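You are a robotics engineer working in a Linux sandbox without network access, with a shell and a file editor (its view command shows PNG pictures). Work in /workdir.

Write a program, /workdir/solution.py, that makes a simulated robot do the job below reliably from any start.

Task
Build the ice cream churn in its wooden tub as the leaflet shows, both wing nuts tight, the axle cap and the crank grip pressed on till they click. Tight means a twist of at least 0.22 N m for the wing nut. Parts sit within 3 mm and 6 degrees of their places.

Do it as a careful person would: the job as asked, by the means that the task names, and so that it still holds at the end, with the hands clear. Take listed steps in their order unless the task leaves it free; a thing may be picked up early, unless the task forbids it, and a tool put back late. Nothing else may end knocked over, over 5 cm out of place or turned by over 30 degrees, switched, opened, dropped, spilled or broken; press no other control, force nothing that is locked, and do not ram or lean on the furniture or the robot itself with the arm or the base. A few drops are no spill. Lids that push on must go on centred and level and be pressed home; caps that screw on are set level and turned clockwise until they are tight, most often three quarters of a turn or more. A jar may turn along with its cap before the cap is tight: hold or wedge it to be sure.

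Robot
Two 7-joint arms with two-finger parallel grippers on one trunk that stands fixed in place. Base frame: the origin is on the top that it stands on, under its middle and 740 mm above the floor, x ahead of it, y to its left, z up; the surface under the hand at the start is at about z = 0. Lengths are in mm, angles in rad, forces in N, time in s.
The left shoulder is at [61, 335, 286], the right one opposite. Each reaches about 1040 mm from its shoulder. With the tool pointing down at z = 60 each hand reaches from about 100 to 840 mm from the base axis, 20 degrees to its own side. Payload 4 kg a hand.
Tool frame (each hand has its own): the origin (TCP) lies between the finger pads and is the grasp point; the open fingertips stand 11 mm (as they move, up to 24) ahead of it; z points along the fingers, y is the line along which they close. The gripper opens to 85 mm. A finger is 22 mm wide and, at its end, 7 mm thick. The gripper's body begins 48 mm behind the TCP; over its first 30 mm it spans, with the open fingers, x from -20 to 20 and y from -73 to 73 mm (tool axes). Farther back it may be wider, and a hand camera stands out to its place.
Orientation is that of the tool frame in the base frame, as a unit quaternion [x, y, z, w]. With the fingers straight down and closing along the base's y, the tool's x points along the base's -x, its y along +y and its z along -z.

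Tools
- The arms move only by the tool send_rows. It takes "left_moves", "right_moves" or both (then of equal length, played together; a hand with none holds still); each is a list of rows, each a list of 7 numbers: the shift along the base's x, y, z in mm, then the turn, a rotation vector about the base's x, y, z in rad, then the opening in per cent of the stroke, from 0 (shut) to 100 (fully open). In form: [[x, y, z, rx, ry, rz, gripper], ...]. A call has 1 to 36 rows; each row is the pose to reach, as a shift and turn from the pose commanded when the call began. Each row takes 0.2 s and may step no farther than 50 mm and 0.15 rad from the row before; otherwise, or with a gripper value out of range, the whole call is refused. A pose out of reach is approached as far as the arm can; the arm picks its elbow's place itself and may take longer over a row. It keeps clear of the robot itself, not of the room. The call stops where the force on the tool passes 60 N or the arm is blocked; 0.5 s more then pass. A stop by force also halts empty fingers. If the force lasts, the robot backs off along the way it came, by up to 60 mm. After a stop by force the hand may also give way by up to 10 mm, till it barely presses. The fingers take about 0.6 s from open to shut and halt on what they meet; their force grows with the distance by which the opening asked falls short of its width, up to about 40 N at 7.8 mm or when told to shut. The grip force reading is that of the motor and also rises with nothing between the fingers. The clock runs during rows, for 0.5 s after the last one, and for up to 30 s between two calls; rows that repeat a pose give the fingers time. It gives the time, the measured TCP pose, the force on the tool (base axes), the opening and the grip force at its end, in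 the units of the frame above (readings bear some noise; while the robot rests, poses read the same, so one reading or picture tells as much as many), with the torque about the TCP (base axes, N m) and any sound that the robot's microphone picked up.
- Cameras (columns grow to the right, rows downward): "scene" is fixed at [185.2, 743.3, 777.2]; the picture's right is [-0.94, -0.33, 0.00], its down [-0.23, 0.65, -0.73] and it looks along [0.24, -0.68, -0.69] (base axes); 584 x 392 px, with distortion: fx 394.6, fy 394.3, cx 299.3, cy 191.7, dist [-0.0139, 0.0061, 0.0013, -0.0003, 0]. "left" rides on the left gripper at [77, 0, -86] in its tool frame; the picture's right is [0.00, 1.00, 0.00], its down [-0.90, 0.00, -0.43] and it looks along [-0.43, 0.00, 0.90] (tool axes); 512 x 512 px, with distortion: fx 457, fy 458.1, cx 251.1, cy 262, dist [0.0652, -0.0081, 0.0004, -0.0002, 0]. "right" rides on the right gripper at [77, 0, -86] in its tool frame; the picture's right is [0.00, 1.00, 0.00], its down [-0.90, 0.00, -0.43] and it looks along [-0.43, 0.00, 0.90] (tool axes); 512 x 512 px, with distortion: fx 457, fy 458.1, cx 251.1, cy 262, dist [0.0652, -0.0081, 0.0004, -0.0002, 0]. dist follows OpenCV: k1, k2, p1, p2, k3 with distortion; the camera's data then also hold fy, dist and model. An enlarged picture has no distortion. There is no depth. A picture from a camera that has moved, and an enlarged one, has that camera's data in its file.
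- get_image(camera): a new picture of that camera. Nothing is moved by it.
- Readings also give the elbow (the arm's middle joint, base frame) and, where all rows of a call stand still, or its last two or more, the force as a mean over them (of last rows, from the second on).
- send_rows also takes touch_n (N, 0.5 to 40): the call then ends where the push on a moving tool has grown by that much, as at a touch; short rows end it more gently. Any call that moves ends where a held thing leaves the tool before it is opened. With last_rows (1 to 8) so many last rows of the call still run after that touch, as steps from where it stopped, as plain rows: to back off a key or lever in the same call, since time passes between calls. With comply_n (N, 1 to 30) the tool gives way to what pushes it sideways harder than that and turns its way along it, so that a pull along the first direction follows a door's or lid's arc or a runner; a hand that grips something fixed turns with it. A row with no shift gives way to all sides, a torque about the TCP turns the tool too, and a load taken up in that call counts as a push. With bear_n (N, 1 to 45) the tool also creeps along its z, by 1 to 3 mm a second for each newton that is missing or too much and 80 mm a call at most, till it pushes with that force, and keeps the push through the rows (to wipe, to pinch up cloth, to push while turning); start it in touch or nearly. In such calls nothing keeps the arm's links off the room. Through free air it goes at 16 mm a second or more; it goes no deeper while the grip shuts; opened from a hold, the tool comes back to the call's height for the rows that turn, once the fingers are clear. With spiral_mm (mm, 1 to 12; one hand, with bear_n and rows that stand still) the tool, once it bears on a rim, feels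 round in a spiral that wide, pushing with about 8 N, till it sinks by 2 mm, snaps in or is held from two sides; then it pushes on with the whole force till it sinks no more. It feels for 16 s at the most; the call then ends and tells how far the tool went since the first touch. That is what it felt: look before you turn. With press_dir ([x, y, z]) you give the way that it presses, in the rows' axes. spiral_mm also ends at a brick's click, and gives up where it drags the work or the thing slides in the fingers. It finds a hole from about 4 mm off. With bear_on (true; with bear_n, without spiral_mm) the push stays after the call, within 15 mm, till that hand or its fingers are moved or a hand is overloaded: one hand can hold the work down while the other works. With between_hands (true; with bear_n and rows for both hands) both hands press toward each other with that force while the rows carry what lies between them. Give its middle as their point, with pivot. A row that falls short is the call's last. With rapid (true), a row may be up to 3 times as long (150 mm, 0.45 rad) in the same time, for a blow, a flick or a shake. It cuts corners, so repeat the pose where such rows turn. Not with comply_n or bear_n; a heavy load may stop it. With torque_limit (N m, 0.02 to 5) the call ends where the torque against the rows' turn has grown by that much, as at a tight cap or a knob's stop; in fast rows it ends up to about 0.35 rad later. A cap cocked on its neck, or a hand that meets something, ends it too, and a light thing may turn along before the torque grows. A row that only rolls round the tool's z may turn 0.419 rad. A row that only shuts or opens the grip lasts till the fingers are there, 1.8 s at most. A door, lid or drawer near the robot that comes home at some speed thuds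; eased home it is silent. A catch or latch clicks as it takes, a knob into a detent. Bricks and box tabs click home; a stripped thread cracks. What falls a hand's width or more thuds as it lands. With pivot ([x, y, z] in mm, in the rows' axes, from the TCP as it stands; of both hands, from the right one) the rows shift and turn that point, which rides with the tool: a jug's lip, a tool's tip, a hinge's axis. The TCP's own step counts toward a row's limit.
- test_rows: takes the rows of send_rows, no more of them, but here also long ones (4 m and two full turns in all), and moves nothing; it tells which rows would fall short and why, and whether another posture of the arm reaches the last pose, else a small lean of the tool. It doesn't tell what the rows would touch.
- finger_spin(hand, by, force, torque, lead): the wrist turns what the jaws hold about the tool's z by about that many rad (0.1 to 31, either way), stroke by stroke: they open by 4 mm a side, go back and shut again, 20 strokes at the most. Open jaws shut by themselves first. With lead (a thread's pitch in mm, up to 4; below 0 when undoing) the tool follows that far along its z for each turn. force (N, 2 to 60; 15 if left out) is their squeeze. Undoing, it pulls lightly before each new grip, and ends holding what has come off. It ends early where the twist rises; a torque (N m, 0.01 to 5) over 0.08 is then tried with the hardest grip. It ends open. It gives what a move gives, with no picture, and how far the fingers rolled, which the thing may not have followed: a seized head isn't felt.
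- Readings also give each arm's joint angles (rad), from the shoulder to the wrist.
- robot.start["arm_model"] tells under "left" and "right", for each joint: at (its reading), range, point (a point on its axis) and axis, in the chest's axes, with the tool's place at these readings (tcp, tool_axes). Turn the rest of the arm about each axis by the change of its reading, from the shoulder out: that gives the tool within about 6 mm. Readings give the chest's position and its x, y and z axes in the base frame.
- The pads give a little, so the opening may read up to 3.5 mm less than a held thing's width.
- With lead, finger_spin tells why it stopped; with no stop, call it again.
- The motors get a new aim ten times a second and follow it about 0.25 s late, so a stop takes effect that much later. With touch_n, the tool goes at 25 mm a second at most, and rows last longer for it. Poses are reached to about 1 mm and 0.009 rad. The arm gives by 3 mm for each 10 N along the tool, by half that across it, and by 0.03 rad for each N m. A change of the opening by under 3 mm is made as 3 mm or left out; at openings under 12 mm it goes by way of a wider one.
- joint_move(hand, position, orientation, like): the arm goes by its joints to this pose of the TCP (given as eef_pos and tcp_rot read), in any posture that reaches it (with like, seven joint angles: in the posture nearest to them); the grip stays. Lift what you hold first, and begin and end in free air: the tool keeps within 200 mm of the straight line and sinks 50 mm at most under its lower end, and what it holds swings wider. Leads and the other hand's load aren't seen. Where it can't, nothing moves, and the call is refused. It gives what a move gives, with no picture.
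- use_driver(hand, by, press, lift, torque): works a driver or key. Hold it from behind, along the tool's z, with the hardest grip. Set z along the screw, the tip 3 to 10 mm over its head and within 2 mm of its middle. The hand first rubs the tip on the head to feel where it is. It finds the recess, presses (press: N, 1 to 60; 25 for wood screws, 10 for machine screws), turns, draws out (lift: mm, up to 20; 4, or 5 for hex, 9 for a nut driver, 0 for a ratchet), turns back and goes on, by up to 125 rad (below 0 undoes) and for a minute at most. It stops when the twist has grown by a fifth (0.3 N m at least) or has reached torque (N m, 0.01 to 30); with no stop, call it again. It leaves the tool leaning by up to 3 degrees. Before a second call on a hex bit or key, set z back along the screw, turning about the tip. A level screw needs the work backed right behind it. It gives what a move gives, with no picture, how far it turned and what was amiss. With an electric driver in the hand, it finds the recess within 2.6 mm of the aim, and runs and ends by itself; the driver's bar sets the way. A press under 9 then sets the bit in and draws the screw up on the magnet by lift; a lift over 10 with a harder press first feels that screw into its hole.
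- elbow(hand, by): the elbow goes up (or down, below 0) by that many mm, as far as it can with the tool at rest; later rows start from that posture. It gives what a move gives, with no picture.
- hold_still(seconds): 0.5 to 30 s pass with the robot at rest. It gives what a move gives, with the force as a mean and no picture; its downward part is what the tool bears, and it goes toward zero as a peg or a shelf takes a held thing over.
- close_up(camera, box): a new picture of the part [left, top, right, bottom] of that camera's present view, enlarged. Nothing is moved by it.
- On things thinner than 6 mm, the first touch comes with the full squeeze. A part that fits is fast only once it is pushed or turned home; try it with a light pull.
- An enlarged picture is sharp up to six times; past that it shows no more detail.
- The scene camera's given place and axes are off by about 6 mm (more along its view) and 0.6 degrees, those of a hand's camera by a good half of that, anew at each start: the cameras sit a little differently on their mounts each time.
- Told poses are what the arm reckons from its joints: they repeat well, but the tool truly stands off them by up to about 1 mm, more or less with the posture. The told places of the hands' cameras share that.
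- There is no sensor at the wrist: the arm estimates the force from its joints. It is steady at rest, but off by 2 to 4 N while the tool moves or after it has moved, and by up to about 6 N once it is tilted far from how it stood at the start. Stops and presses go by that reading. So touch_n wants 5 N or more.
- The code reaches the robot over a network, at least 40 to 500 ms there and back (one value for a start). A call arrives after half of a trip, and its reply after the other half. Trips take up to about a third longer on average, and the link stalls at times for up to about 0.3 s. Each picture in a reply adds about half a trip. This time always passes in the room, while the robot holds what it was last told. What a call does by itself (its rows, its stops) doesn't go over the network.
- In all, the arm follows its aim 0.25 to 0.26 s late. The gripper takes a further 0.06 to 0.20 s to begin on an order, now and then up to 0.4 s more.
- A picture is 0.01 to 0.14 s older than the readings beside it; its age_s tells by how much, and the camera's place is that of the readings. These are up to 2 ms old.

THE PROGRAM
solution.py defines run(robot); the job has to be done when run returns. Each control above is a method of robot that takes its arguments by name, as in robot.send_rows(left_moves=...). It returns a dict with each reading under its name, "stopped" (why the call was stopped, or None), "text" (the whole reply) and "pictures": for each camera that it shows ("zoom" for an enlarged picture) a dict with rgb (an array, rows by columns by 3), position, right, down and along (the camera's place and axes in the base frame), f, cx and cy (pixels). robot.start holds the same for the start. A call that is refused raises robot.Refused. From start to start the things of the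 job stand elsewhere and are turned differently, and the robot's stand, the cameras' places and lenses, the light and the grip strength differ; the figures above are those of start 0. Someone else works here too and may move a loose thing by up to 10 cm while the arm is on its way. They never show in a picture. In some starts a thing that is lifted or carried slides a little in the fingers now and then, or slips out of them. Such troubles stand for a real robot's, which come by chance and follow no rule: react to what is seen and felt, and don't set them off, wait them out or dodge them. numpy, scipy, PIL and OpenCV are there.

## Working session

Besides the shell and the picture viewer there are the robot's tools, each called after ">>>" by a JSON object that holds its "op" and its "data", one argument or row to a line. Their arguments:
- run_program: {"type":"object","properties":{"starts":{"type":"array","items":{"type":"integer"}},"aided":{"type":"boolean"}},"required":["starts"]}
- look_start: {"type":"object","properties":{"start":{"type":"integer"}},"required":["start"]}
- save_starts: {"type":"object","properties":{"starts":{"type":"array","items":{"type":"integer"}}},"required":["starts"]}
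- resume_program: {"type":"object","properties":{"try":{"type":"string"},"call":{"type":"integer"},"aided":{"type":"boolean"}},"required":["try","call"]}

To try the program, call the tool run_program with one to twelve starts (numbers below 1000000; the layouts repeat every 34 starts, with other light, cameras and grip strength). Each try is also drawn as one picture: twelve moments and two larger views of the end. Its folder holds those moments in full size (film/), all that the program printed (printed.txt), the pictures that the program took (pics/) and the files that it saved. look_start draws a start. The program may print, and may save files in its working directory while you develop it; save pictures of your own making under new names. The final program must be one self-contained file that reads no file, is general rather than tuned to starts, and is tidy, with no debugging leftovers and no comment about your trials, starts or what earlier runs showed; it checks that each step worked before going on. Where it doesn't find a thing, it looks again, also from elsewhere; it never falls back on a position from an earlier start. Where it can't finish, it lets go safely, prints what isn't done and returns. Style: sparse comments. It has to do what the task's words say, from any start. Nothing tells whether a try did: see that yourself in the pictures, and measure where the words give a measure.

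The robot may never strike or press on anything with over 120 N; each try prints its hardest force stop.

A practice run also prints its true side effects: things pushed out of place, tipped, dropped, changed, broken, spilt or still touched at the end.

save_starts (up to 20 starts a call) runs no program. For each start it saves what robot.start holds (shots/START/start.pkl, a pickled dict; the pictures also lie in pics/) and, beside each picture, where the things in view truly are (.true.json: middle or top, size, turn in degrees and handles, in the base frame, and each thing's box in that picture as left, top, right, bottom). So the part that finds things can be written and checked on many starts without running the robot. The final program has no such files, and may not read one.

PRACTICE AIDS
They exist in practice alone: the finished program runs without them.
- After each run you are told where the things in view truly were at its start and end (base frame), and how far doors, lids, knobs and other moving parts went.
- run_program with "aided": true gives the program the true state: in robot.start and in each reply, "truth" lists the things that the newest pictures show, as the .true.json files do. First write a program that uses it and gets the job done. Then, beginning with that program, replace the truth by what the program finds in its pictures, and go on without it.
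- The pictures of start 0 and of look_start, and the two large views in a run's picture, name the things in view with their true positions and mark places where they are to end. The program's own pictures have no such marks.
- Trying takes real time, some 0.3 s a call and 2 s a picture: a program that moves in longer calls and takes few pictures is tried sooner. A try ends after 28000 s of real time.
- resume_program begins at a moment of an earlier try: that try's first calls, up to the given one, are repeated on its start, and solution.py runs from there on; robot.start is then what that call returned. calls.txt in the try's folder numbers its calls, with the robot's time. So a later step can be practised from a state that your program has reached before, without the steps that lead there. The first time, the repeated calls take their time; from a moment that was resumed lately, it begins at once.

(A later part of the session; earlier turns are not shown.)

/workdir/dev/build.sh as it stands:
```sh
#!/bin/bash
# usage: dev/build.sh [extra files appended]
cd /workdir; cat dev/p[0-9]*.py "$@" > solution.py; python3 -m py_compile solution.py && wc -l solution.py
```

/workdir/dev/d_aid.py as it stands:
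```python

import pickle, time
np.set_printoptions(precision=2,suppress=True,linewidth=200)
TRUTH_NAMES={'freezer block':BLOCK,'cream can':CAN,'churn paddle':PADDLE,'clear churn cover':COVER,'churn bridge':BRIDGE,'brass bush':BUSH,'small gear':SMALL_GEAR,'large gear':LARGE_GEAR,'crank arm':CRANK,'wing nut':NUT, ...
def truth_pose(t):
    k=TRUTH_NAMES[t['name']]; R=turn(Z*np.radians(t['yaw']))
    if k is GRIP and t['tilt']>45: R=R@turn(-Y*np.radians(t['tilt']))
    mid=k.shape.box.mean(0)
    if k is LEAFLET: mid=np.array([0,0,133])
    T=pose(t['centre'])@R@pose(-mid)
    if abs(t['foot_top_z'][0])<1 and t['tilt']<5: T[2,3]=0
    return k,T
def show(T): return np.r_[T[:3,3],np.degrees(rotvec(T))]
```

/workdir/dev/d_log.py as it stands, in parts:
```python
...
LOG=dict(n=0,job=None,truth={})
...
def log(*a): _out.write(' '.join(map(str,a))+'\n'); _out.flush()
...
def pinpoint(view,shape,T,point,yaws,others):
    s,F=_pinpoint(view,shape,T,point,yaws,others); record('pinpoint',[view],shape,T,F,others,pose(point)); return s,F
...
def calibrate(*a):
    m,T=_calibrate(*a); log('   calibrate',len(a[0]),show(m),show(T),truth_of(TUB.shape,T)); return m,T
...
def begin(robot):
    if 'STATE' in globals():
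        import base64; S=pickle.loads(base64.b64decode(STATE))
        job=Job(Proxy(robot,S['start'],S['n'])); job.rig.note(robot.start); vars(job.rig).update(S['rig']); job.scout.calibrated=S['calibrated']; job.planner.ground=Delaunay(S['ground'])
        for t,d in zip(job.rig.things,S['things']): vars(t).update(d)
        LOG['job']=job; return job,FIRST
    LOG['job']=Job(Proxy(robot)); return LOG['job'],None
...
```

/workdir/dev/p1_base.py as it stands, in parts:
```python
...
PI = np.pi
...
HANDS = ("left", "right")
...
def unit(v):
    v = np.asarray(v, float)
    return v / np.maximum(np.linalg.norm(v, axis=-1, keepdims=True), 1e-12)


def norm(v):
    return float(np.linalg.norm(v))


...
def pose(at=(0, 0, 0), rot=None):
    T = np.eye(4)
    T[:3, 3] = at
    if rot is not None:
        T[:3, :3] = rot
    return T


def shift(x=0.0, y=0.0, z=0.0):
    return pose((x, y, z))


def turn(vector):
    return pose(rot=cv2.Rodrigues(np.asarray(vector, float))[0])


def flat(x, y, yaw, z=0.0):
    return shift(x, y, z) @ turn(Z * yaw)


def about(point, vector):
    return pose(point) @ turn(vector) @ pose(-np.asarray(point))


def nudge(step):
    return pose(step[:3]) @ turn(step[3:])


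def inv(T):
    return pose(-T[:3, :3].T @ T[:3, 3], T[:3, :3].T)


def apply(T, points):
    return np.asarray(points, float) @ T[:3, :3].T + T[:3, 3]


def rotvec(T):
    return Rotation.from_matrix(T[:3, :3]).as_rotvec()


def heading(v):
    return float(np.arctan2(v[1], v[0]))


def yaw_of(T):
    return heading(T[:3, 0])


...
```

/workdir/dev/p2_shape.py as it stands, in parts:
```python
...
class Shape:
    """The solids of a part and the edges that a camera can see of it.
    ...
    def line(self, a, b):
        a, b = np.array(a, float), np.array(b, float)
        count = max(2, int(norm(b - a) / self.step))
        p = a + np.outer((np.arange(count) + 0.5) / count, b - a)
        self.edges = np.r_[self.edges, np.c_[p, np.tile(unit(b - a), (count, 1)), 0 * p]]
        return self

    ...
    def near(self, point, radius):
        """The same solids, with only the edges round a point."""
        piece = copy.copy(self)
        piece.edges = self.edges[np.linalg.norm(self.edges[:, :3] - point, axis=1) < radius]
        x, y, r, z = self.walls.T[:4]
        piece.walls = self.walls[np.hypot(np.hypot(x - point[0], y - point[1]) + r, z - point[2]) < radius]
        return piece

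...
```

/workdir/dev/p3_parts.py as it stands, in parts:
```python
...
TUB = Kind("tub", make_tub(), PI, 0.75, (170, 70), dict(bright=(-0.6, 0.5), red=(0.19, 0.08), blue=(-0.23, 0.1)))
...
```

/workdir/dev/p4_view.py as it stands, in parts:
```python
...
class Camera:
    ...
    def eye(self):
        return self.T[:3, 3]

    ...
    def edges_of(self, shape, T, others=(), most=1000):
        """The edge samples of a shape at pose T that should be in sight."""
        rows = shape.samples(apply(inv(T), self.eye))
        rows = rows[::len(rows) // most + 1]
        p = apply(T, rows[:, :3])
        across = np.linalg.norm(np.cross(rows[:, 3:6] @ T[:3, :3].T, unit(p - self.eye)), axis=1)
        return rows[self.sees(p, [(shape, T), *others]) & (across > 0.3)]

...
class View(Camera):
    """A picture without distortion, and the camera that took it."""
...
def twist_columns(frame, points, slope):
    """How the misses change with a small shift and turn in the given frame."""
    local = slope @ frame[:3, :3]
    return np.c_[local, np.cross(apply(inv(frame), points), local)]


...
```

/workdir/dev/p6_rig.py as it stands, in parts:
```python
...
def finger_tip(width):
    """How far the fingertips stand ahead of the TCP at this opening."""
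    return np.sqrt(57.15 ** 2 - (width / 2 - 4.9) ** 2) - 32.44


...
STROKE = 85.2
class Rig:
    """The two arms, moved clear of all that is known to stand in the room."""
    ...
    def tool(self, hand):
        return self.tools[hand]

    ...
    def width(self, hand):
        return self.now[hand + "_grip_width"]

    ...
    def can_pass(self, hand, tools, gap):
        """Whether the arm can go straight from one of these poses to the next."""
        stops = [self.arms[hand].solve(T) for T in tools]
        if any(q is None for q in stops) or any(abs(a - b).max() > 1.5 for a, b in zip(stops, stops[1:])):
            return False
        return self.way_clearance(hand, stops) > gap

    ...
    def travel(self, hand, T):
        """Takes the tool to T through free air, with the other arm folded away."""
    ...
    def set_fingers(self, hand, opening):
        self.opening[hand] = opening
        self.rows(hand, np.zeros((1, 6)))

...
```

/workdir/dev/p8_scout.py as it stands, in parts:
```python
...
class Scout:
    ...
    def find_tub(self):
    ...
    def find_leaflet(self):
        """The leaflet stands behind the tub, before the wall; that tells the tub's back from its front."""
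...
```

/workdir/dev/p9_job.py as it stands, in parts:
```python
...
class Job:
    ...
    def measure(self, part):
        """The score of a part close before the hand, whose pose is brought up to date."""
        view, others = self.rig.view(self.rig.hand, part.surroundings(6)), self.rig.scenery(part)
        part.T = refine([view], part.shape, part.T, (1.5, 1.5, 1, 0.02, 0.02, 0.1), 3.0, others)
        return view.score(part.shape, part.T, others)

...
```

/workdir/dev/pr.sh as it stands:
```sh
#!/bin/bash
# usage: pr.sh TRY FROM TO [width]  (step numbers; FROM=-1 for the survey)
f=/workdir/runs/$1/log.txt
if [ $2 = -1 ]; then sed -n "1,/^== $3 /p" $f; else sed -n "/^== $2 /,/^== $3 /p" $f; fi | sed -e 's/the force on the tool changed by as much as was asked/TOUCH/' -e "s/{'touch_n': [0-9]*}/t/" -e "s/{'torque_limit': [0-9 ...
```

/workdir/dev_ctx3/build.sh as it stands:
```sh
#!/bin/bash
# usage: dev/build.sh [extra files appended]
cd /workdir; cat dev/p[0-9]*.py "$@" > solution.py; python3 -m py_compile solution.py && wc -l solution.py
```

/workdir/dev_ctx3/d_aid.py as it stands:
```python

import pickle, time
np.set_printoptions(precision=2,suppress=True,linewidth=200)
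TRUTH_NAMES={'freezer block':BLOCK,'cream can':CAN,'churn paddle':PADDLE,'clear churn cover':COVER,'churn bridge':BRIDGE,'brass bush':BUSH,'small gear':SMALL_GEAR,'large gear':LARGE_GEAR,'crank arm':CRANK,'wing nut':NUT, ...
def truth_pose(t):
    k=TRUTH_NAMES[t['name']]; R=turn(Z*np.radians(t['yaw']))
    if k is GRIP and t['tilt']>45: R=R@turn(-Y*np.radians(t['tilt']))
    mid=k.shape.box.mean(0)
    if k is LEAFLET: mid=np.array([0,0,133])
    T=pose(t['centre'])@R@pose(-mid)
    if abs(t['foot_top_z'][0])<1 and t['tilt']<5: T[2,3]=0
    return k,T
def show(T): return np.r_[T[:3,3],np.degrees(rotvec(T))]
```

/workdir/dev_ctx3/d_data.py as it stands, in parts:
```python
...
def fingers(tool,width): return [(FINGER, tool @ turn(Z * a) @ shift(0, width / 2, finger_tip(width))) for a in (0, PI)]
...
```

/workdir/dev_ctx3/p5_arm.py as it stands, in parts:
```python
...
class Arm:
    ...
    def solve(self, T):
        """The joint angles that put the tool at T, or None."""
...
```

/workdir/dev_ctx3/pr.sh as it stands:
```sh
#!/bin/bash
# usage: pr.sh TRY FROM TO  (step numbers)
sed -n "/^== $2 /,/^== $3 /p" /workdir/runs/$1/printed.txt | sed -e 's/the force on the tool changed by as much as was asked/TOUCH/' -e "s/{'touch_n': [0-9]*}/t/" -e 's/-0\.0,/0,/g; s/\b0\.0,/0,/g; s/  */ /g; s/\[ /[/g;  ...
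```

```bash
cd /workdir && bash dev/pr.sh 021_start12 2 4 170 | grep -v -e swing_to -e cand | sed -n '9,62p'; echo -----; grep -m1 -B7 "no clear way" runs/021_start19/log.txt | cut -c1-200; grep -h -B1 "left the fingers" runs/021_start{6,19}/log.txt | grep -v -e TROUBLE -e '^--' | cut -c1-170
```

```text
164 #119 lift_clear r [0,-0.1,29.9,0.0] t part=[28.8 161.1 29.9] F=[-0.2,-2.2,-3.9] w=3.5 
 [54] measure_hold creamcan d=[0.1 -0.3 0.2 -0.3 -0.2 2.4] sc=0.28>0.63/170 at [30.3 162.5 29.6 -0.3 -0.4 -47.8] true-est=[-1.1 -1.9 0.4] yaw=-5.0 tilt=0
 [55] measure_hold creamcan d=[0.1 -0.1 -0.1 -0.3 -0.5 1.2] sc=0.71>0.87/169 at [246.7 99.3 106.8 -0.7 0.2 -91.2] true-est=[-2.3 -0.7 0.2] yaw=-47.0 tilt=0
 [56] aim tub d=[0.2 0.1 0 0 0 0] sc=0.75>0.78/204 at [247.1 100.1 0 0 0 -90.2] true-est=[-2.1 -0.1 0] yaw=-90.0 tilt=0
172 #126 aim r [-0.1,0,-0.1,0.0] part=[246.8 100.8 107.4] F=[0.4,-2.7,-2.5] w=3.5 
 [57] measure_hold creamcan d=[0 0 -0.2 0 0 0.1] sc=0.86>0.86/169 at [247 100.7 107.5 0.2 0.1 -90.3] true-est=[-2.9 -0.6 0.5] yaw=-46.0 tilt=1
176 #128 enter r [0.2,-0.2,-81.3,0.0] t part=[247.3 99.3 26] F=[0.1,-2.5,-2.7] w=3.5 
178 #129 enter r [-0.1,0.4,-8.5,0.0] t part=[247.2 100 16.8] F=[0.3,-2.5,-2.0] w=3.5 
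180 #130 settle r [0,-0.1,-6.6,0.0] t part=[247.4 99.4 14] F=[0.3,-2.2,-2.0] w=3.5 TOUCH 
180 #131 settle r [0.3,-0.4,2.0,0.0] part=[247.7 99.5 15.6] F=[0.4,-2.1,-2.9] w=3.5 
181 #132 settle r [-0.4,0.4,-5.3,0.0] t part=[247.6 100 14] F=[2.7,-3.0,3.1] w=3.5 
182 #133 settle r [0.3,-0.1,3.2,0.0] part=[247.5 99.9 14] F=[1.5,-2.2,-2.2] w=3.5 
183 #134 settle r [0.5,0,-3.5,0.0] t part=[247.6 99.7 14] F=[1.4,-1.8,-2.8] w=3.5 TOUCH 
184 #135 settle r [0.1,-0.2,2.0,0.0] part=[247.6 99.7 15.4] F=[1.2,-1.7,-2.9] w=3.5 
185 #136 settle r [-1.0,0.2,-5.2,0.0] t part=[247.7 100 13.8] F=[2.3,-3.1,3.0] w=3.5 
186 #137 settle r [0.6,0,3.2,0.0] part=[247.8 99.8 14] F=[1.6,-1.2,-3.1] w=3.5 
187 #138 settle r [0,0.9,-3.5,0.0] t part=[247.6 99.9 13.8] F=[0.5,-2.2,-3.3] w=3.5 TOUCH 
188 #139 settle r [0.3,-0.1,2.0,0.0] part=[247.6 100 15.2] F=[0.6,-2.5,-3.3] w=3.5 
189 #140 settle r [-0.3,-0.7,-5.0,0.0] t part=[247.7 99.4 13.9] F=[1.6,-1.6,-2.7] w=3.5 TOUCH 
190 #141 settle r [0.1,-0.2,2.0,0.0] part=[247.6 99.8 15.9] F=[1.4,-1.0,-2.4] w=3.5 
!! TROUBLE Trouble the cream can does not go home ['insert','settle']
196 #142 lift_clear r [0.1,0.1,140.0,0.0] t part=[247.6 99.4 156] F=[0.3,-2.7,-3.2] w=3.5 
 [58] measure_tub tub d=[-0.9 0.4 0 0 0 0.1] sc=0.71>0.80/213 at [246.1 100.5 0 0 0 -90] true-est=[-1.1 -0.5 0] yaw=-90.0 tilt=0
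 [59] measure_hold creamcan d=[0 0.2 0.6 -0.1 -0.9 -0.4] sc=0.43>0.80/170 at [244.3 99.8 106.1 -0.4 0.4 -89.5] true-est=[-2.9 0.1 -1.1] yaw=-42.0 tilt=0
 [60] aim tub d=[0.7 -0.6 0 0 0 0] sc=0.66>0.76/211 at [246.8 99.9 0 0 0 -90] true-est=[-1.8 0.1 0] yaw=-90.0 tilt=0
208 #149 aim r [0.6,-0.2,0.7,-0.0] part=[246.1 100 106.8] F=[0.9,-2.7,-3.1] w=3.5 
 [61] measure_hold creamcan d=[0 0 0.3 0 0 -0.2] sc=0.84>0.84/172 at [246.3 100.4 106.6 0 0 -90.2] true-est=[-2.3 -0.4 -0.6] yaw=-43.0 tilt=1
212 #151 enter r [0.2,-0.3,-80.7,0.0] t part=[246.9 99.1 26] F=[0.6,-1.5,-2.5] w=3.5 
214 #152 enter r [-0.4,0.4,-8.6,0.0] t part=[246.2 99.8 16.8] F=[2.2,-2.4,-3.2] w=3.5 
215 #153 settle r [-0.1,-0.1,-6.6,0.0] t part=[246.3 100 13] F=[2.6,-2.9,1.3] w=3.5 
217 #154 back_off r [0,0,0,0.0] tcp=[245.3 55 142.6] F=[1.1,-1.9,-1.0] w=11.9 
218 #155 back_off r [-0.6,-0.4,25.1,0.0] tcp=[245 54.6 165.4] F=[0.1,-3.6,-1.8] w=11.9 
 [62] measure creamcan d=[-0.1 -0.3 -1.4 -0.1 0.3 -0.1] sc=0.68>0.88/181 at [246.1 99.8 11.6 -0.6 0.4 -90.3] true-est=[-1.8 0.1 0.4] yaw=-43.0 tilt=0
220 #157 lift_clear r [0.1,-0.1,30.0,0.0] t tcp=[244.8 54.6 196.1] F=[2.0,-2.4,-0.1] w=11.9 
== 3 paddle
 plan paddle left cost=4.6 w=10 tilt=0/0 from [-94 574 0 0 0 136.] to [247 100 17 0 0 90.] cpu=23
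222 #158 approach l [0,0,0,0.0] tcp=[303.3 329.4 1048.3] F=[-3.2,-2.7,2.6] w=26.1 
 [63] locate_approach paddle d=[0.8 12.6 0 0 0 30] sc=0.00>0.02/134 at [-92.8 586.3 0 0 0 165.8] true-est=[453.8 -875.3 0.5] yaw=-88.0 tilt=0
!! TROUBLE Lost the paddle is not where it was ['advance','pick','pick','approach']
236 #164 back_off l [0,0,0,0.0] tcp=[-125 542 269.4] F=[-0.9,0.2,0.8] w=33.9 
237 #165 back_off l [0,0.2,23.9,0.0] tcp=[-124.9 541 294.3] F=[-1.3,0.4,-0.3] w=33.9 
238 #166 lift_clear l [0,-0.3,30.4,0.0] t tcp=[-124.8 541.2 324.8] F=[-1.9,0.2,0.3] w=33.9 
 scan left [-75 545 280.] True 1
 [64] locate_confirm paddle d=[0.7 0.5 0 0 0 0.4] sc=0.34>0.36/304 at [-114.5 719.7 38.7 -27.6 126.6 103.8] true-est=[477.3 -1092.5 64.4] yaw=-88.0 tilt=0
 [65] locate_confirm paddle d=[-0.2 0.8 0 0 0 -0.2] sc=0.39>0.40/257 at [-231.8 655.8 38.7 -101.6 13.6 22.8] true-est=[604.8 -1027.7 64.4] yaw=-88.0 tilt=0
 [66] locate_confirm paddle d=[-0.3 -2.5 0 0 0 0.3] sc=0.53>0.53/237 at [-232.5 498.8 38.7 100.8 17.5 -19.6] true-est=[599 -704.2 64.4] yaw=-88.0 tilt=0
 [67] locate_confirm paddle d=[0.9 0.4 0 0 0 0.7] sc=0.32>0.32/244 at [-113.2 731.8 38.7 -100.2 19.6 17.9] true-est=[476.2 -1104.5 64.4] yaw=-88.0 tilt=0
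 scanned 8.2 s; missing ['paddle']
 scan left [-63 590 280.] True 1
 [68] locate_confirm paddle d=[-0.6 1 0 0 0 -4.4] sc=0.42>0.48/376 at [-231.9 427.4 38.7 -100.8 17.4 19.7] true-est=[598.6 -800 64.4] yaw=-88.0 tilt=0
 [69] locate_confirm paddle d=[-0.5 -0.8 0 0 0 0.4] sc=0.46>0.46/327 at [-232.4 536 38.7 100.7 17.7 -19.5] true-est=[598.5 -741.4 64.4] yaw=-88.0 tilt=0
 [70] locate_confirm paddle d=[-0.2 5 0 0 0 0.2] sc=0.33>0.35/443 at [-274 567.4 38.7 -101.6 13.6 22.8] true-est=[646.9 -939.3 64.4] yaw=-88.0 tilt=0
 [71] locate_confirm paddle d=[0.1 -2.8 0 0 0 0.5] sc=0.34>0.37/414 at [-274.4 643.2 38.7 101.6 13.7 -22.7] true-est=[647.1 -849.2 64.4] yaw=-88.0 tilt=0
 scanned 9.2 s; missing []
-----
   [168] locate_approach largegear d=[-0.5 -0.1 -0.   0.   0.   0. ] sc=0.65>0.84/482 at [730.9  15.3  -0.   -0.   -0.  178.2] true-est=[ 1.1 -0.3  0. ] yaw=-2.0 tilt=0
987 #553 approach l [-2.2, -54.9, -60.8, 0.0]  tcp=[731.7  25.5  80.8] F=[-1.2, -0.5, 0.9] w=33.5  
   [169] approach largegear d=[ 0.4 -0.1 -0.2  0.  -0.   0. ] sc=0.14>0.30/493 at [731.4  15.3  -0.2  -0.   -0.  178.3] true-est=[ 0.6 -0.3  0.2] yaw=-2.0 tilt=0
990 #555 approach l [0.0, -6.5, -41.3, 0.0] {'touch_n': 12} tcp=[731.9  18.3  39.3] F=[-0.8, -0.4, -0.1] w=33.5  
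991 #556 pick l [0.0, 0.0, 0.0, 0.0]  tcp=[731.9  18.4  39.5] F=[-1.1, -0.1, -0.3] w=18.0  
993 #557 lift_clear l [0.3, 0.1, 30.0, 0.0] {'touch_n': 20} part=[731.5  15.8  29.6] F=[0.0, -0.7, -1.3] w=18.0  
   [170] measure_hold largegear d=[ 0.2  0.1  1.3 -0.   0.5 -0. ] sc=0.16>0.55/367 at [731.4  15.2  28.3   0.3   0.6 178.1] true-est=[-0.5 -0.3  0.7] yaw=-2.0 tilt=0
!! TROUBLE Trouble there is no clear way ['aim', 'travel', 'go', 'route']
208 #101 swing_to r  J part=[323.3 -48.2 195.6] F=[-0.7, -2.8, -0.1] w=0.0 the held thing left the tool thud
1063 #539 swing_to r  J part=[ 575.7 -475.6  176. ] F=[-1.9, -0.3, 0.6] w=0.0 the held thing left the tool thud
1090 #557 swing_to r  J part=[ 568.1 -462.3  189.9] F=[1.8, -1.1, -2.5] w=0.0 the held thing left the tool 
279 #172 swing_to r  J part=[357.5  16.8  65.3] F=[-1.2, 0.3, 0.6] w=0.0 the held thing left the tool 
386 #234 lift_clear l [-0.1, -0.1, 30.1, 0.0] {'touch_n': 20} part=[352.1 -97.9  27.9] F=[-0.7, -0.9, -1.9] w=0.0 the held thing left the tool 
```

```bash
cd /workdir
cat dev/d_fit.py | head -50; cat dev/u.py; python3 - <<'EOF'
import cv2,numpy as np,glob
ims=[cv2.imread(f) for f in (sorted(glob.glob('runs/021_start0/pics/*left.png'))[3],sorted(glob.glob('runs/021_start12/pics/*right.png'))[1])]
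ims=[cv2.resize(i[300:512],None,fx=2,fy=2,interpolation=cv2.INTER_CUBIC) for i in ims]
cv2.imwrite('/tmp/m.png',np.vstack(ims))
EOF
```

```text
import sys,pickle; sys.path.insert(0,'dev')
from u import mont
for f in ['p1_base','p2_shape','p3_parts','p4_view']: exec(open(f'dev/{f}.py').read())
np.set_printoptions(precision=2,suppress=True,linewidth=200)
def overlay(v,items,up=1):
    im=cv2.resize(v.rgb,None,fx=up,fy=up,interpolation=cv2.INTER_CUBIC)
    for sh,T in items:
        rows=v.edges_of(sh,T); uv,n=v.trace(rows,T)
        for p in uv: cv2.circle(im,tuple(np.round(((p+.5)*up-.5)*16).astype(int)),12,(0,255,0),-1,cv2.LINE_AA,4)
    return im
def bundle(obs,shape,poses,mounts,free_mount=False,free_dims=True,view_sig=0,reaches=(4,3,2,1.2,.8,.6),dimsig=2,posedof=(0,1,5),fixpose=False):
    """obs: list of (view, pose index). reach in mm"""
    G=shape.groups; dims=np.zeros((G,2)); nv=len(obs); vs=np.zeros((nv,3)); hs=list(mounts)
    npar=6*len(poses)+6*len(hs)+2*G+3*nv; o1=6*len(poses); o2=o1+6*len(hs); o3=o2+2*G
    for reach in reaches:
        A=[];b=[];W=[];gs=[]
        for i,(v,k) in enumerate(obs):
            v.T=pose(vs[i])@v.told@mounts[v.hand]; T=poses[k]
            rows=v.edges_of(shape,T).copy()
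            if len(rows)<3: continue
            g=rows[:,9].astype(int); rows[:,:3]+=rows[:,6:9]*dims[g,:1]+Z*dims[g,1:]
            uv,n=v.trace(rows,T); p=apply(T,rows[:,:3]); sc=v.scale(p.mean(0))
            off,stg=v.find_edges(uv,n,max(reach*sc,1.5))
            Jw=np.stack([((v.project(p+.01*e)-uv)*n).sum(1)/.01 for e in np.eye(3)],1)
            J=np.zeros((len(p),npar)); Jo=Jw@T[:3,:3]
            J[:,6*k:6*k+6]=np.c_[Jo,np.cross(rows[:,:3],Jo)]
            Jc=Jw@v.T[:3,:3]; pc=apply(inv(v.T),p); h=hs.index(v.hand)
            J[:,o1+6*h:o1+6*h+6]=-np.c_[Jc,np.cross(pc,Jc)]
            J[np.arange(len(p)),o2+2*g]=(Jo*rows[:,6:9]).sum(1); J[np.arange(len(p)),o2+2*g+1]=Jo[:,2]
            J[:,o3+3*i:o3+3*i+3]=-Jw
            A.append(J/sc);b.append(off/sc);W.append(stg**2/(stg**2+FAINT**2));gs.append(g)
        A=np.concatenate(A);b=np.concatenate(b);W=np.concatenate(W);gs=np.concatenate(gs)
        sig=np.full(npar,1e-7); cur=np.zeros(npar)
        for k in range(len(poses)):
            for d in posedof: sig[6*k+d]=(30 if d<3 else .3) if not fixpose else 1e-7
        if free_mount: sig[o1:o2]=np.tile([5,5,5,.01,.01,.01],len(hs))
        if free_dims is not False:
            sig[o2:o3]=dimsig*(np.ones((G,2)) if free_dims is True else free_dims).ravel()+1e-7; cur[o2:o3]=dims.ravel()
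        if view_sig: sig[o3:]=view_sig; cur[o3:]=vs.ravel()
        x=np.zeros(npar)
        for c in (2,1,.5,.35,.25):
            w=W/(1+((b-A@x)/(c*reach))**2)**2/.5**2
            x=np.linalg.solve(A.T@(A*w[:,None])+np.diag(1/sig**2),A.T@(w*b)-cur/sig**2)
        for k in range(len(poses)): poses[k]=poses[k]@nudge(x[6*k:6*k+6])
        for j,h in enumerate(hs): mounts[h]=mounts[h]@nudge(x[o1+6*j:o1+6*j+6])
        dims+=x[o2:o3].reshape(G,2); vs+=x[o3:].reshape(nv,3)
    r=b-A@x
    allr=shape.samples(np.array([300.,0,100]))
    for i,(v,k) in enumerate(obs): v.T=pose(vs[i])@v.told@mounts[v.hand]
    if free_dims is not False:
import pickle,numpy as np,cv2
from scipy.spatial.transform import Rotation as Rot
np.set_printoptions(precision=3,suppress=True,linewidth=200)
def mont(ims,n,path,size=None):
    ims=[cv2.resize(i,(size,size),interpolation=cv2.INTER_AREA) if size else i for i in ims]
    while len(ims)%n: ims.append(ims[0]*0)
    cv2.imwrite(path,np.vstack([np.hstack(ims[i:i+n]) for i in range(0,len(ims),n)])[...,::-1])
```

View /tmp/m.png

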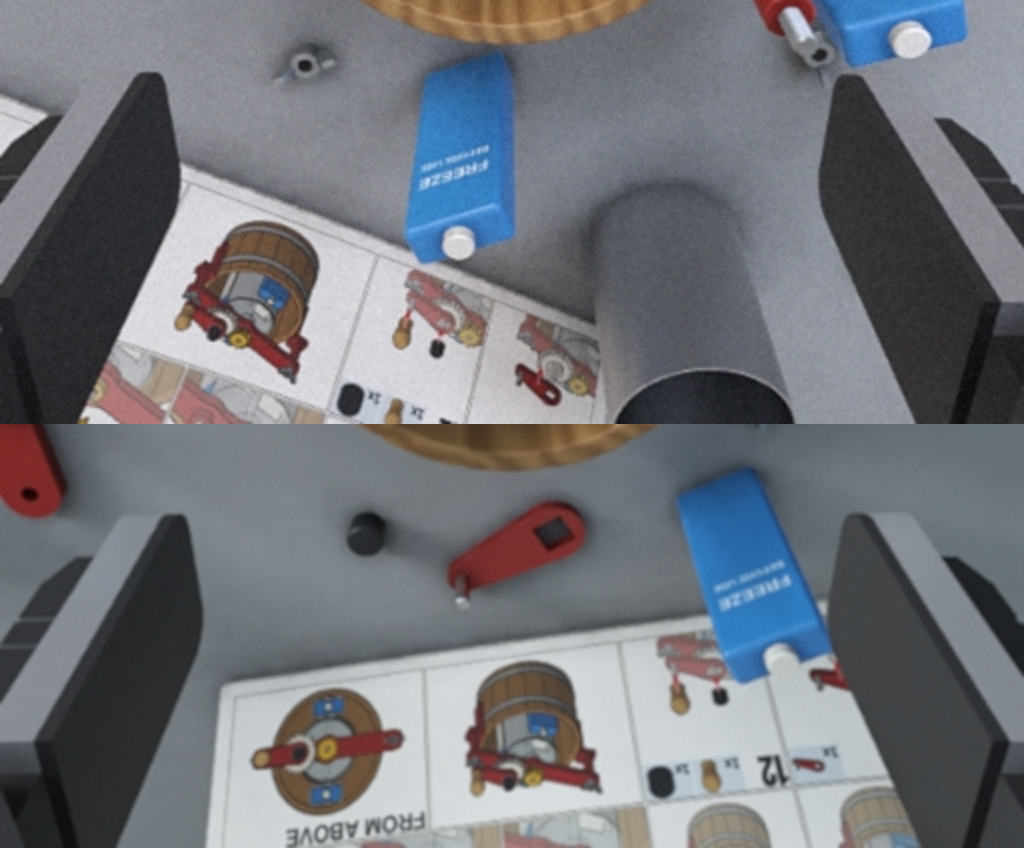

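```bash
cd /workdir && cat > dev/e6.py <<'EOF'

def run(robot):
    job,first=begin(robot); rig=job.rig; sc=job.scout; out=[]
    sc.find_tub(); sc.find_leaflet()
    _view=Rig.view; tag=['far']
    def view(self,hand,around=None):
        v=_view(self,hand,around); out.append(dict(rgb=v.rgb,f=v.f,centre=v.centre,tool=self.tool(hand),width=self.width(hand),hand=hand,tag=tag[0],told=self.told_mount[hand],tub=job.tub.T,truth=LOG.get('last'))); return v
    Rig.view=view
    for hand in HANDS:
        tag[0]='far'; sc.calibrate(hand); tag[0]='near'
        stud=min(apply(job.tub.T,[(112,0,172),(-112,0,172)]),key=lambda p:abs(norm(p-rig.arms[hand].root[:3,3])-480))
        n=0
        for roll in (-2.4,-1.2,0,1.2,2.4):
            T=pose(stud)@turn(Z*heading(stud-rig.arms[hand].root[:3,3]))@turn(Y*PI)@turn(Z*(PI+roll))@shift(0,0,-50)
            if rig.can_pass(hand,[T],8):
                rig.travel(hand,T); rig.view(hand,stud+18*np.r_[np.eye(3),-np.eye(3)]); n+=1
        tag[0]='fing'
        for w in (40,0,STROKE): rig.set_fingers(hand,w); rig.view(hand)
        print(hand,n)
    pickle.dump(out,open('log.pkl','wb'))
EOF
dev/build.sh dev/d_aid.py dev/d_log.py dev/e6.py
```

```text
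1971 solution.py
```

>>> {"op": "run_program", "data": {
  "starts": [0,12,40,53],
  "aided": true
}}

```text
start 0: the program ran to its end; ended at 124 s after 53 calls; force stops 0; side effects: none; picture: runs/022_start0/film.png
truly, at the start (base frame, mm): freezer block middle [344.0, 179.0, 66.0], turned -44.0 degrees; freezer block middle [521.0, 70.0, 66.0], turned 139.0 degrees; cream can middle [574.0, 232.0, 64.0], turned 108.0 degrees; churn paddle middle [353.0, -324.0, 86.0], turned 41.0 degrees; clear churn cover middle [497.0, 381.0, 11.0], turned -126.0 degrees; churn bridge middle [397.0, -189.0, 26.0], turned -164.0 degrees; brass bush middle [310.0, 238.0, 9.0], turned 68.0 degrees; small gear middle [160.0, 89.0, 5.0], turned -150.0 degrees; large gear middle [124.0, -125.0, 11.0], turned 83.0 degrees; crank arm middle [670.0, -255.0, 15.0], turned -89.0 degrees; wing nut middle [412.0, 230.0, 9.0], turned -136.0 degrees; wing nut middle [551.0, -16.0, 9.0], turned 139.0 degrees; axle cap middle [165.0, -213.0, 8.0], turned -150.0 degrees; wooden crank grip middle [259.0, -310.0, 12.0], turned -33.0 degrees; churn tub middle [345.0, 0.0, 90.0], turned -90.0 degrees; leaflet middle [749.0, 36.0, 133.0], turned -90.0 degrees
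truly, at the end (base frame, mm): freezer block middle [344.0, 179.0, 66.0], turned -44.0 degrees; freezer block middle [521.0, 70.0, 66.0], turned 139.0 degrees; cream can middle [574.0, 232.0, 64.0], turned 108.0 degrees; churn paddle middle [353.0, -324.0, 86.0], turned 41.0 degrees; clear churn cover middle [497.0, 381.0, 11.0], turned -126.0 degrees; churn bridge middle [397.0, -189.0, 26.0], turned -164.0 degrees; brass bush middle [310.0, 238.0, 9.0], turned 68.0 degrees; small gear middle [160.0, 89.0, 5.0], turned -150.0 degrees; large gear middle [124.0, -125.0, 11.0], turned 83.0 degrees; crank arm middle [670.0, -255.0, 15.0], turned -89.0 degrees; wing nut middle [412.0, 230.0, 9.0], turned -136.0 degrees; axle cap middle [165.0, -213.0, 8.0], turned -150.0 degrees; wooden crank grip middle [259.0, -310.0, 12.0], turned -33.0 degrees; churn tub middle [345.0, 0.0, 90.0], turned -90.0 degrees; leaflet middle [749.0, 36.0, 133.0], turned -90.0 degrees
left 5
right 5

start 12: the program ran to its end; ended at 115 s after 53 calls; force stops 0; side effects: none; picture: runs/022_start12/film.png
truly, at the start (base frame, mm): freezer block middle [182.0, 298.0, 66.0], turned -102.0 degrees; freezer block middle [447.0, 187.0, 66.0], turned 108.0 degrees; cream can middle [27.0, 161.0, 64.0], turned -3.0 degrees; churn paddle middle [361.0, -289.0, 86.0], turned -88.0 degrees; clear churn cover middle [285.0, 524.0, 11.0], turned 71.0 degrees; churn bridge middle [260.0, -185.0, 26.0], turned -3.0 degrees; brass bush middle [349.0, 306.0, 9.0], turned 123.0 degrees; small gear middle [481.0, 442.0, 5.0], turned 74.0 degrees; large gear middle [170.0, -337.0, 11.0], turned 12.0 degrees; crank arm middle [463.0, 65.0, 15.0], turned -69.0 degrees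; wing nut middle [381.0, 215.0, 9.0], turned 162.0 degrees; wing nut middle [93.0, -38.0, 9.0], turned 56.0 degrees; axle cap middle [435.0, -16.0, 8.0], turned 159.0 degrees; wooden crank grip middle [125.0, -104.0, 12.0], turned 1.0 degrees; leaflet middle [628.0, 76.0, 133.0], turned -90.0 degrees; churn tub middle [245.0, 100.0, 90.0], turned -90.0 degrees
truly, at the end (base frame, mm): freezer block middle [182.0, 298.0, 66.0], turned -102.0 degrees; freezer block middle [447.0, 187.0, 66.0], turned 108.0 degrees; cream can middle [27.0, 161.0, 64.0], turned -3.0 degrees; churn paddle middle [361.0, -289.0, 86.0], turned -88.0 degrees; clear churn cover middle [285.0, 524.0, 11.0], turned 71.0 degrees; churn bridge middle [260.0, -185.0, 26.0], turned -3.0 degrees; brass bush middle [349.0, 306.0, 9.0], turned 123.0 degrees; small gear middle [481.0, 442.0, 5.0], turned 74.0 degrees; large gear middle [170.0, -337.0, 11.0], turned 12.0 degrees; crank arm middle [463.0, 65.0, 15.0], turned -69.0 degrees; wing nut middle [381.0, 215.0, 9.0], turned 162.0 degrees; wing nut middle [93.0, -38.0, 9.0], turned 56.0 degrees; axle cap middle [435.0, -16.0, 8.0], turned 159.0 degrees; wooden crank grip middle [125.0, -104.0, 12.0], turned 1.0 degrees; churn tub middle [245.0, 100.0, 90.0], turned -90.0 degrees; leaflet middle [628.0, 76.0, 133.0], turned -90.0 degrees
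left 5
right 5

start 40: the program ran to its end; ended at 130 s after 53 calls; force stops 0; side effects: none; picture: runs/022_start40/film.png
truly, at the start (base frame, mm): freezer block middle [105.0, 149.0, 66.0], turned -179.0 degrees; freezer block middle [161.0, 219.0, 66.0], turned 80.0 degrees; cream can middle [214.0, -44.0, 64.0], turned -56.0 degrees; churn paddle middle [511.0, -97.0, 86.0], turned 5.0 degrees; clear churn cover middle [81.0, -120.0, 11.0], turned -54.0 degrees; churn bridge middle [672.0, -337.0, 26.0], turned -68.0 degrees; brass bush middle [319.0, 107.0, 9.0], turned -148.0 degrees; small gear middle [194.0, -266.0, 5.0], turned 165.0 degrees; large gear middle [574.0, -475.0, 11.0], turned -14.0 degrees; crank arm middle [328.0, -477.0, 15.0], turned -140.0 degrees; wing nut middle [157.0, 93.0, 9.0], turned 102.0 degrees; wing nut middle [493.0, -308.0, 9.0], turned -48.0 degrees; axle cap middle [315.0, -585.0, 8.0], turned 90.0 degrees; wooden crank grip middle [491.0, -400.0, 12.0], turned -31.0 degrees; leaflet middle [548.0, 123.0, 133.0], turned -43.0 degrees; churn tub middle [350.0, -216.0, 90.0], turned -45.0 degrees
truly, at the end (base frame, mm): freezer block middle [105.0, 149.0, 66.0], turned -179.0 degrees; freezer block middle [161.0, 219.0, 66.0], turned 80.0 degrees; cream can middle [214.0, -44.0, 64.0], turned -56.0 degrees; churn paddle middle [511.0, -97.0, 86.0], turned 5.0 degrees; clear churn cover middle [81.0, -120.0, 11.0], turned -54.0 degrees; churn bridge middle [672.0, -337.0, 26.0], turned -68.0 degrees; brass bush middle [319.0, 107.0, 9.0], turned -148.0 degrees; small gear middle [194.0, -266.0, 5.0], turned 165.0 degrees; crank arm middle [328.0, -477.0, 15.0], turned -140.0 degrees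; wing nut middle [157.0, 93.0, 9.0], turned 102.0 degrees; wing nut middle [493.0, -308.0, 9.0], turned -48.0 degrees; axle cap middle [315.0, -585.0, 8.0], turned 90.0 degrees; wooden crank grip middle [491.0, -400.0, 12.0], turned -31.0 degrees; churn tub middle [350.0, -216.0, 90.0], turned -45.0 degrees
left 5
right 5

start 53: the program ran to its end; ended at 123 s after 56 calls; force stops 0; side effects: none; picture: runs/022_start53/film.png
truly, at the start (base frame, mm): freezer block middle [453.0, 120.0, 66.0], turned -14.0 degrees; freezer block middle [234.0, 163.0, 66.0], turned -1.0 degrees; cream can middle [420.0, -186.0, 64.0], turned 106.0 degrees; churn paddle middle [659.0, -189.0, 86.0], turned -171.0 degrees; clear churn cover middle [350.0, 9.0, 11.0], turned -9.0 degrees; churn bridge middle [843.0, 150.0, 26.0], turned -174.0 degrees; brass bush middle [378.0, 123.0, 9.0], turned 144.0 degrees; small gear middle [202.0, -37.0, 5.0], turned -151.0 degrees; large gear middle [732.0, 15.0, 11.0], turned -2.0 degrees; crank arm middle [582.0, 193.0, 15.0], turned 71.0 degrees; wing nut middle [424.0, 202.0, 9.0], turned 121.0 degrees; wing nut middle [876.0, -122.0, 9.0], turned -64.0 degrees; axle cap middle [677.0, 222.0, 8.0], turned 58.0 degrees; wooden crank grip middle [836.0, -20.0, 12.0], turned 36.0 degrees; leaflet middle [550.0, 398.0, 133.0], turned 0.0 degrees; churn tub middle [550.0, -5.0, 90.0], turned 0.0 degrees
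truly, at the end (base frame, mm): freezer block middle [453.0, 120.0, 66.0], turned -14.0 degrees; freezer block middle [234.0, 163.0, 66.0], turned -1.0 degrees; cream can middle [420.0, -186.0, 64.0], turned 106.0 degrees; churn paddle middle [659.0, -189.0, 86.0], turned -171.0 degrees; clear churn cover middle [350.0, 9.0, 11.0], turned -9.0 degrees; churn bridge middle [843.0, 150.0, 26.0], turned -174.0 degrees; brass bush middle [378.0, 123.0, 9.0], turned 144.0 degrees; small gear middle [202.0, -37.0, 5.0], turned -151.0 degrees; large gear middle [732.0, 15.0, 11.0], turned -2.0 degrees; crank arm middle [582.0, 193.0, 15.0], turned 71.0 degrees; wing nut middle [424.0, 202.0, 9.0], turned 121.0 degrees; wing nut middle [876.0, -122.0, 9.0], turned -64.0 degrees; axle cap middle [677.0, 222.0, 8.0], turned 58.0 degrees; wooden crank grip middle [836.0, -20.0, 12.0], turned 36.0 degrees; churn tub middle [550.0, -5.0, 90.0], turned 0.0 degrees; leaflet middle [550.0, 398.0, 133.0], turned 0.0 degrees
left 5
right 5
```

```bash
cd /workdir && cat > dev/c1.py <<'EOF'
import os; os.chdir('/workdir'); exec(open('dev/d_data.py').read())
def load(s,hand):
    L=[l for l in pickle.load(open(f'runs/022_start{s}/log.pkl','rb')) if l['hand']==hand]
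    for l in L: l['v']=View(dict(rgb=l['rgb'],f=l['f'],cx=l['centre'][0],cy=l['centre'][1]),l['tool']@l['told'],fingers(l['tool'],l['width']))
    return L
def near_error(L,mount,T):
    A=[];b=[]
    for l in L:
        if l['tag']!='near': continue
        v=l['v']; v.T=l['tool']@l['told']@mount
        m=min([(112,0,180),(-112,0,180)],key=lambda p:norm(apply(T,p)-l['tool'][:3,3]))
        s,F=pinpoint(v,TUB.shape.near(m,8),T,apply(T,m),[0],[])
        A.append(np.c_[np.eye(2),l['tool'][:2,:2]]); b.append(apply(F,m)[:2])
    A=np.concatenate(A);b=np.concatenate(b); x=np.linalg.lstsq(A,b,rcond=None)[0]
    return x[2:],np.std(A@x-b),x[:2]-apply(T,m)[:2]
if __name__=='__main__':
  for s in (0,12,40,53):
    for hand in HANDS:
        L=load(s,hand); V=[l['v'] for l in L if l['tag']=='far']
        mount,T=calibrate(V,[v.T for v in V],TUB.shape,L[0]['tub'],[])
        print(s,hand,show(mount),show(T)[[0,1,5]],*near_error(L,mount,T))
EOF
python3 dev/c1.py
```

```text
0 left [ 1.57 -1.84 -1.75 -0.42 -0.16 -0.15] [345.14  -0.15 -89.99] [ 1.8  -0.05] 0.08868706283674802 [-0.07  0.28]
0 right [ 1.48 -3.07 -5.57  0.02  0.21  0.04] [345.44  -0.42 -90.2 ] [ 1.21 -0.1 ] 0.04515057235708598 [-0.62  0.15]
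12 left [-1.89 -1.73 10.74 -0.42  0.46  0.27] [245.73  99.84 -89.75] [ 2.44 -0.4 ] 0.07835684009464768 [-0.9   0.05]
12 right [-2.52 -8.08 -2.57 -0.87  0.19  0.17] [245.47 100.08 -90.13] [ 3.08 -0.6 ] 0.07792675853132267 [ 0.1  -0.34]
40 left [-0.91  0.48 -2.31 -0.44 -0.44 -0.41] [ 349.42 -216.5   -44.48] [2.31 2.19] 0.10994648413589778 [1.3  1.67]
40 right [ 1.28 -3.01  5.18 -0.08 -0.26 -0.12] [ 349.45 -216.16  -45.18] [2.17 0.53] 0.07236570817765862 [0.62 0.71]
53 left [ 0.06 -2.77 -0.93  0.    0.41 -0.4 ] [550.5   -4.56   0.58] [ 0.83 -0.6 ] 0.014225906039639613 [-0.2   0.94]
53 right [-0.75 -1.42 -3.24 -0.2  -0.06  0.07] [550.35  -5.05   0.04] [-0.11  0.18] 0.0582771135247912 [-0.36 -0.19]
```

```bash
cd /workdir && cat > dev/c2.py <<'EOF'
exec(open('/workdir/dev/c1.py').read().split("if __name__")[0])
from scipy.linalg import solve
def pad_edges():
    s=Shape(1.5)
    E=[((-11,0,-36),(-11,0,-4)),((-8,0,0),(8,0,0)),((11,1.3,-36),(11,1.3,-4)),((11,2,-37.5),(11,7,-37.5)),((11,7.5,-36),(11,7.5,-6))]
    rows=[];g=[]
    for k,(a,b) in enumerate(E):
        r=Shape(1.5 if k!=3 else 0.6).line(a,b).edges[:,:6]; rows.append(r); g+=[k]*len(r)
    return np.concatenate(rows),np.array(g)
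PR,PG=pad_edges(); PB=np.array([(X,Y),(Z,Y),(X,Y),(Z,X),(Y,X)])
def tub_groups(rows):
    p=rows[:,:3]; wall=abs(rows[:,5])>0.5; r=np.hypot(p[:,0],p[:,1]); post=r>100
    rad=np.where(post[:,None],p-np.c_[112*np.sign(p[:,0]),0*r,0*r],p); rad=unit(rad*(1,1,0))
    pocket=abs(p[:,2]-74.9)<.01; n=np.cross(rows[:,3:6],Z); rad[pocket]=n[pocket]
    inner=(abs(p[:,0])<26)&(abs(abs(p[:,1])-66)<13)
    g=np.select([post&wall&(p[:,2]<160),post&wall,post&(p[:,2]<170),post,pocket&inner,pocket,r>90,r>80,r>50],[0,1,2,3,4,5,6,7,8],9)
    return g,rad
GN=['postwall','studwall','postring','studtop','pock_in','pock_out','rim_out','rim_in','ring_out','ring_in']
D=[]
for s in (0,12,40,53):
    for hand in HANDS:
        L=load(s,hand); V=[l['v'] for l in L if l['tag']=='far']
        mount,T=calibrate(V,[v.T for v in V],TUB.shape,L[0]['tub'],[]); d,_,_=near_error(L,mount,T)
        mount=inv(L[0]['told'])@shift(-d[0],-d[1])@about((0,0,270),np.array([-d[1],d[0],0])/-200*0)@L[0]['told']@mount
        D.append(dict(L=L,mount=mount,T=T,s=s,hand=hand,jit=np.zeros((len(L),3))))
dims=np.zeros((10,2)); pd=np.zeros((5,2)); sep=np.zeros(2)
for span in (4,3,2,1.5,1,.8,.6,.5,.5):
    ng=32; N=ng+sum(12+3*len(d['L']) for d in D); H=np.zeros((N,N)); gv=np.zeros(N); o=ng; sig=[np.r_[[1]*20,[1.5]*10,0.5,0.5]]; cur=[np.r_[dims.ravel(),pd.ravel(),sep]]; res={}
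    for d in D:
        for i,l in enumerate(d['L']):
            v=l['v']; v.T=pose(d['jit'][i])@l['tool']@l['told']@d['mount']
            if l['tag']!='fing':
                rows=v.edges_of(TUB.shape,d['T']).copy(); g,rad=tub_groups(rows); rows[:,:3]+=rad*dims[g,:1]+Z*dims[g,1:]
                sx=np.sign(rows[:,0])*(g<4); sy=np.sign(rows[:,1])*((g==4)|(g==5)); rows[:,0]+=sx*sep[0]; rows[:,1]+=sy*sep[1]
                p,sl,miss,w=v.measure(rows,d['T'],span); J=np.zeros((len(p),N)); lo=sl@d['T'][:3,:3]; k=np.arange(len(p))
                J[k,2*g]=(lo*rad).sum(1); J[k,2*g+1]=lo[:,2]; J[:,30]=lo[:,0]*sx; J[:,31]=lo[:,1]*sy
                J[:,o:o+6]=twist_columns(d['T'],p,sl); J[:,o+6:o+12]=-twist_columns(v.T,p,sl); J[:,o+12+3*i:o+15+3*i]=-sl
                w=w/(1+(miss/(0.5*span))**2)**2*(3000 if l['tag']=='far' else 10000)/len(p); H+=J.T@(J*w[:,None]); gv+=J.T@(w*miss)
                for q in range(10): res.setdefault(GN[q],[]).extend(miss[g==q])
            if l['width']>80 and l['tag']!='near':
                v.T=l['tool']@l['told']@d['mount']
                for a in (0,PI):
                    F=l['tool']@np.diag([1,np.cos(a),1,1])@shift(0,STROKE/2,finger_tip(STROKE)); rows=PR.copy(); rows[:,:3]+=np.einsum('nk,nkj->nj',pd[PG],PB[PG])
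                    p,sl,miss,w=v.measure(rows,F,span*0.7); J=np.zeros((len(p),N)); lo=sl@F[:3,:3]; k=np.arange(len(p))
                    for c in (0,1): J[k,20+2*PG+c]=(lo*PB[PG,c]).sum(1)
                    J[:,o+6:o+12]=-twist_columns(v.T,p,sl)
                    w=w/(1+(miss/(0.35*span))**2)**2*float(os.environ.get('FW',1500))/len(p); H+=J.T@(J*w[:,None]); gv+=J.T@(w*miss)
                    for q in range(5): res.setdefault(f'pad{q}',[]).extend(miss[PG==q]); res.setdefault((d['s'],d['hand'],q),[]).extend(miss[PG==q])
        sig.append(np.r_[20,20,0.6,0.002,0.002,1,[5]*3,[0.007]*3,[0.1]*3*len(d['L'])]); cur.append(np.r_[0,0,d['T'][2,3],rotvec(d['T']@inv(flat(0,0,yaw_of(d['T']))))[:2]@d['T'][:2,:2],0,d['mount'][:3,3],rotvec(d['mount']),d['jit'].ravel()]); o+=12+3*len(d['L'])
    sig=np.concatenate(sig); cur=np.concatenate(cur); x=solve(H+np.diag(1/sig**2),gv-cur/sig**2)
    dims+=x[:20].reshape(-1,2); pd+=x[20:30].reshape(-1,2); sep+=x[30:32]; o=ng
    for d in D:
        d['T']=d['T']@nudge(x[o:o+6]); d['mount']=d['mount']@nudge(x[o+6:o+12]); d['jit']+=x[o+12:o+12+3*len(d['L'])].reshape(-1,3); o+=12+3*len(d['L'])
for q in range(10): print(GN[q],dims[q],round(1.48*np.median(np.abs(res[GN[q]])),2))
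print('sep',sep); print('pads',pd.tolist().__repr__()[:0],pd.round(2).tolist())
for d in D: print(d['s'],d['hand'],show(d['mount']),show(d['T']),'jit',d['jit'].std().round(2),np.array([np.median(res[d['s'],d['hand'],q]) for q in range(5)]))
pickle.dump([(d['s'],d['hand'],d['mount'],d['T']) for d in D],open('dev/ref_mounts.pkl','wb'))
EOF
python3 dev/c2.py
```

```text
postwall [-0.01 -0.  ] 0.16
studwall [0.03 0.  ] 0.07
postring [-0.01  0.18] 0.13
studtop [0.   0.24] 0.18
pock_in [-0.22  0.23] 0.35
pock_out [0.14 0.36] 0.43
rim_out [ 0.99 -0.06] 0.39
rim_in [-0.83  0.14] 0.64
ring_out [-0.1   0.94] 0.28
ring_in [0.24 0.36] 0.53
sep [ 0.03 -0.23]
pads  [[-0.53, 0.55], [-0.65, -0.24], [0.03, 0.45], [0.06, 0.61], [-0.29, -0.38]]
0 left [ 1.68  0.85 -1.88 -0.07 -0.18 -0.21] [345.17  -0.19   0.03  -0.02  -0.14 -89.92] jit 0.05 [ 0.01  0.04 -0.01  0.04 -0.01]
0 right [ 1.6  -1.28 -5.82  0.23  0.21 -0.12] [345.64  -0.41   0.24   0.08  -0.12 -89.98] jit 0.05 [ 0.    0.03  0.    0.03 -0.  ]
12 left [-0.98  1.58 10.33 -0.    0.29  0.38] [245.65  99.83   0.12   0.04  -0.07 -90.02] jit 0.07 [ 0.03 -0.02  0.01 -0.04 -0.01]
12 right [-1.67 -4.06 -3.08 -0.39  0.09 -0.09] [245.27  99.75   0.14   0.02  -0.03 -89.92] jit 0.05 [-0.01  0.03  0.01  0.02 -0.03]
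40 left [-3.15  3.57 -2.47 -0.04 -0.35  0.35] [ 349.54 -216.1    -0.03   -0.06    0.04  -45.24] jit 0.09 [ 0.02 -0.   -0.02 -0.    0.01]
40 right [ 0.18  0.11  5.05  0.32 -0.08 -0.35] [ 349.5  -216.21    0.2    -0.09   -0.01  -44.84] jit 0.07 [-0.03  0.1   0.    0.03 -0.04]
53 left [ 1.57 -1.46 -0.98  0.16  0.13  0.06] [550.39  -4.29   0.11   0.1   -0.01   0.1 ] jit 0.05 [ 0.   -0.01 -0.01 -0.02 -0.  ]
53 right [-0.76 -1.56 -3.9  -0.24 -0.1   0.03] [550.21  -5.     0.05   0.1   -0.05   0.04] jit 0.07 [-0.   -0.02  0.01 -0.04  0.  ]
```

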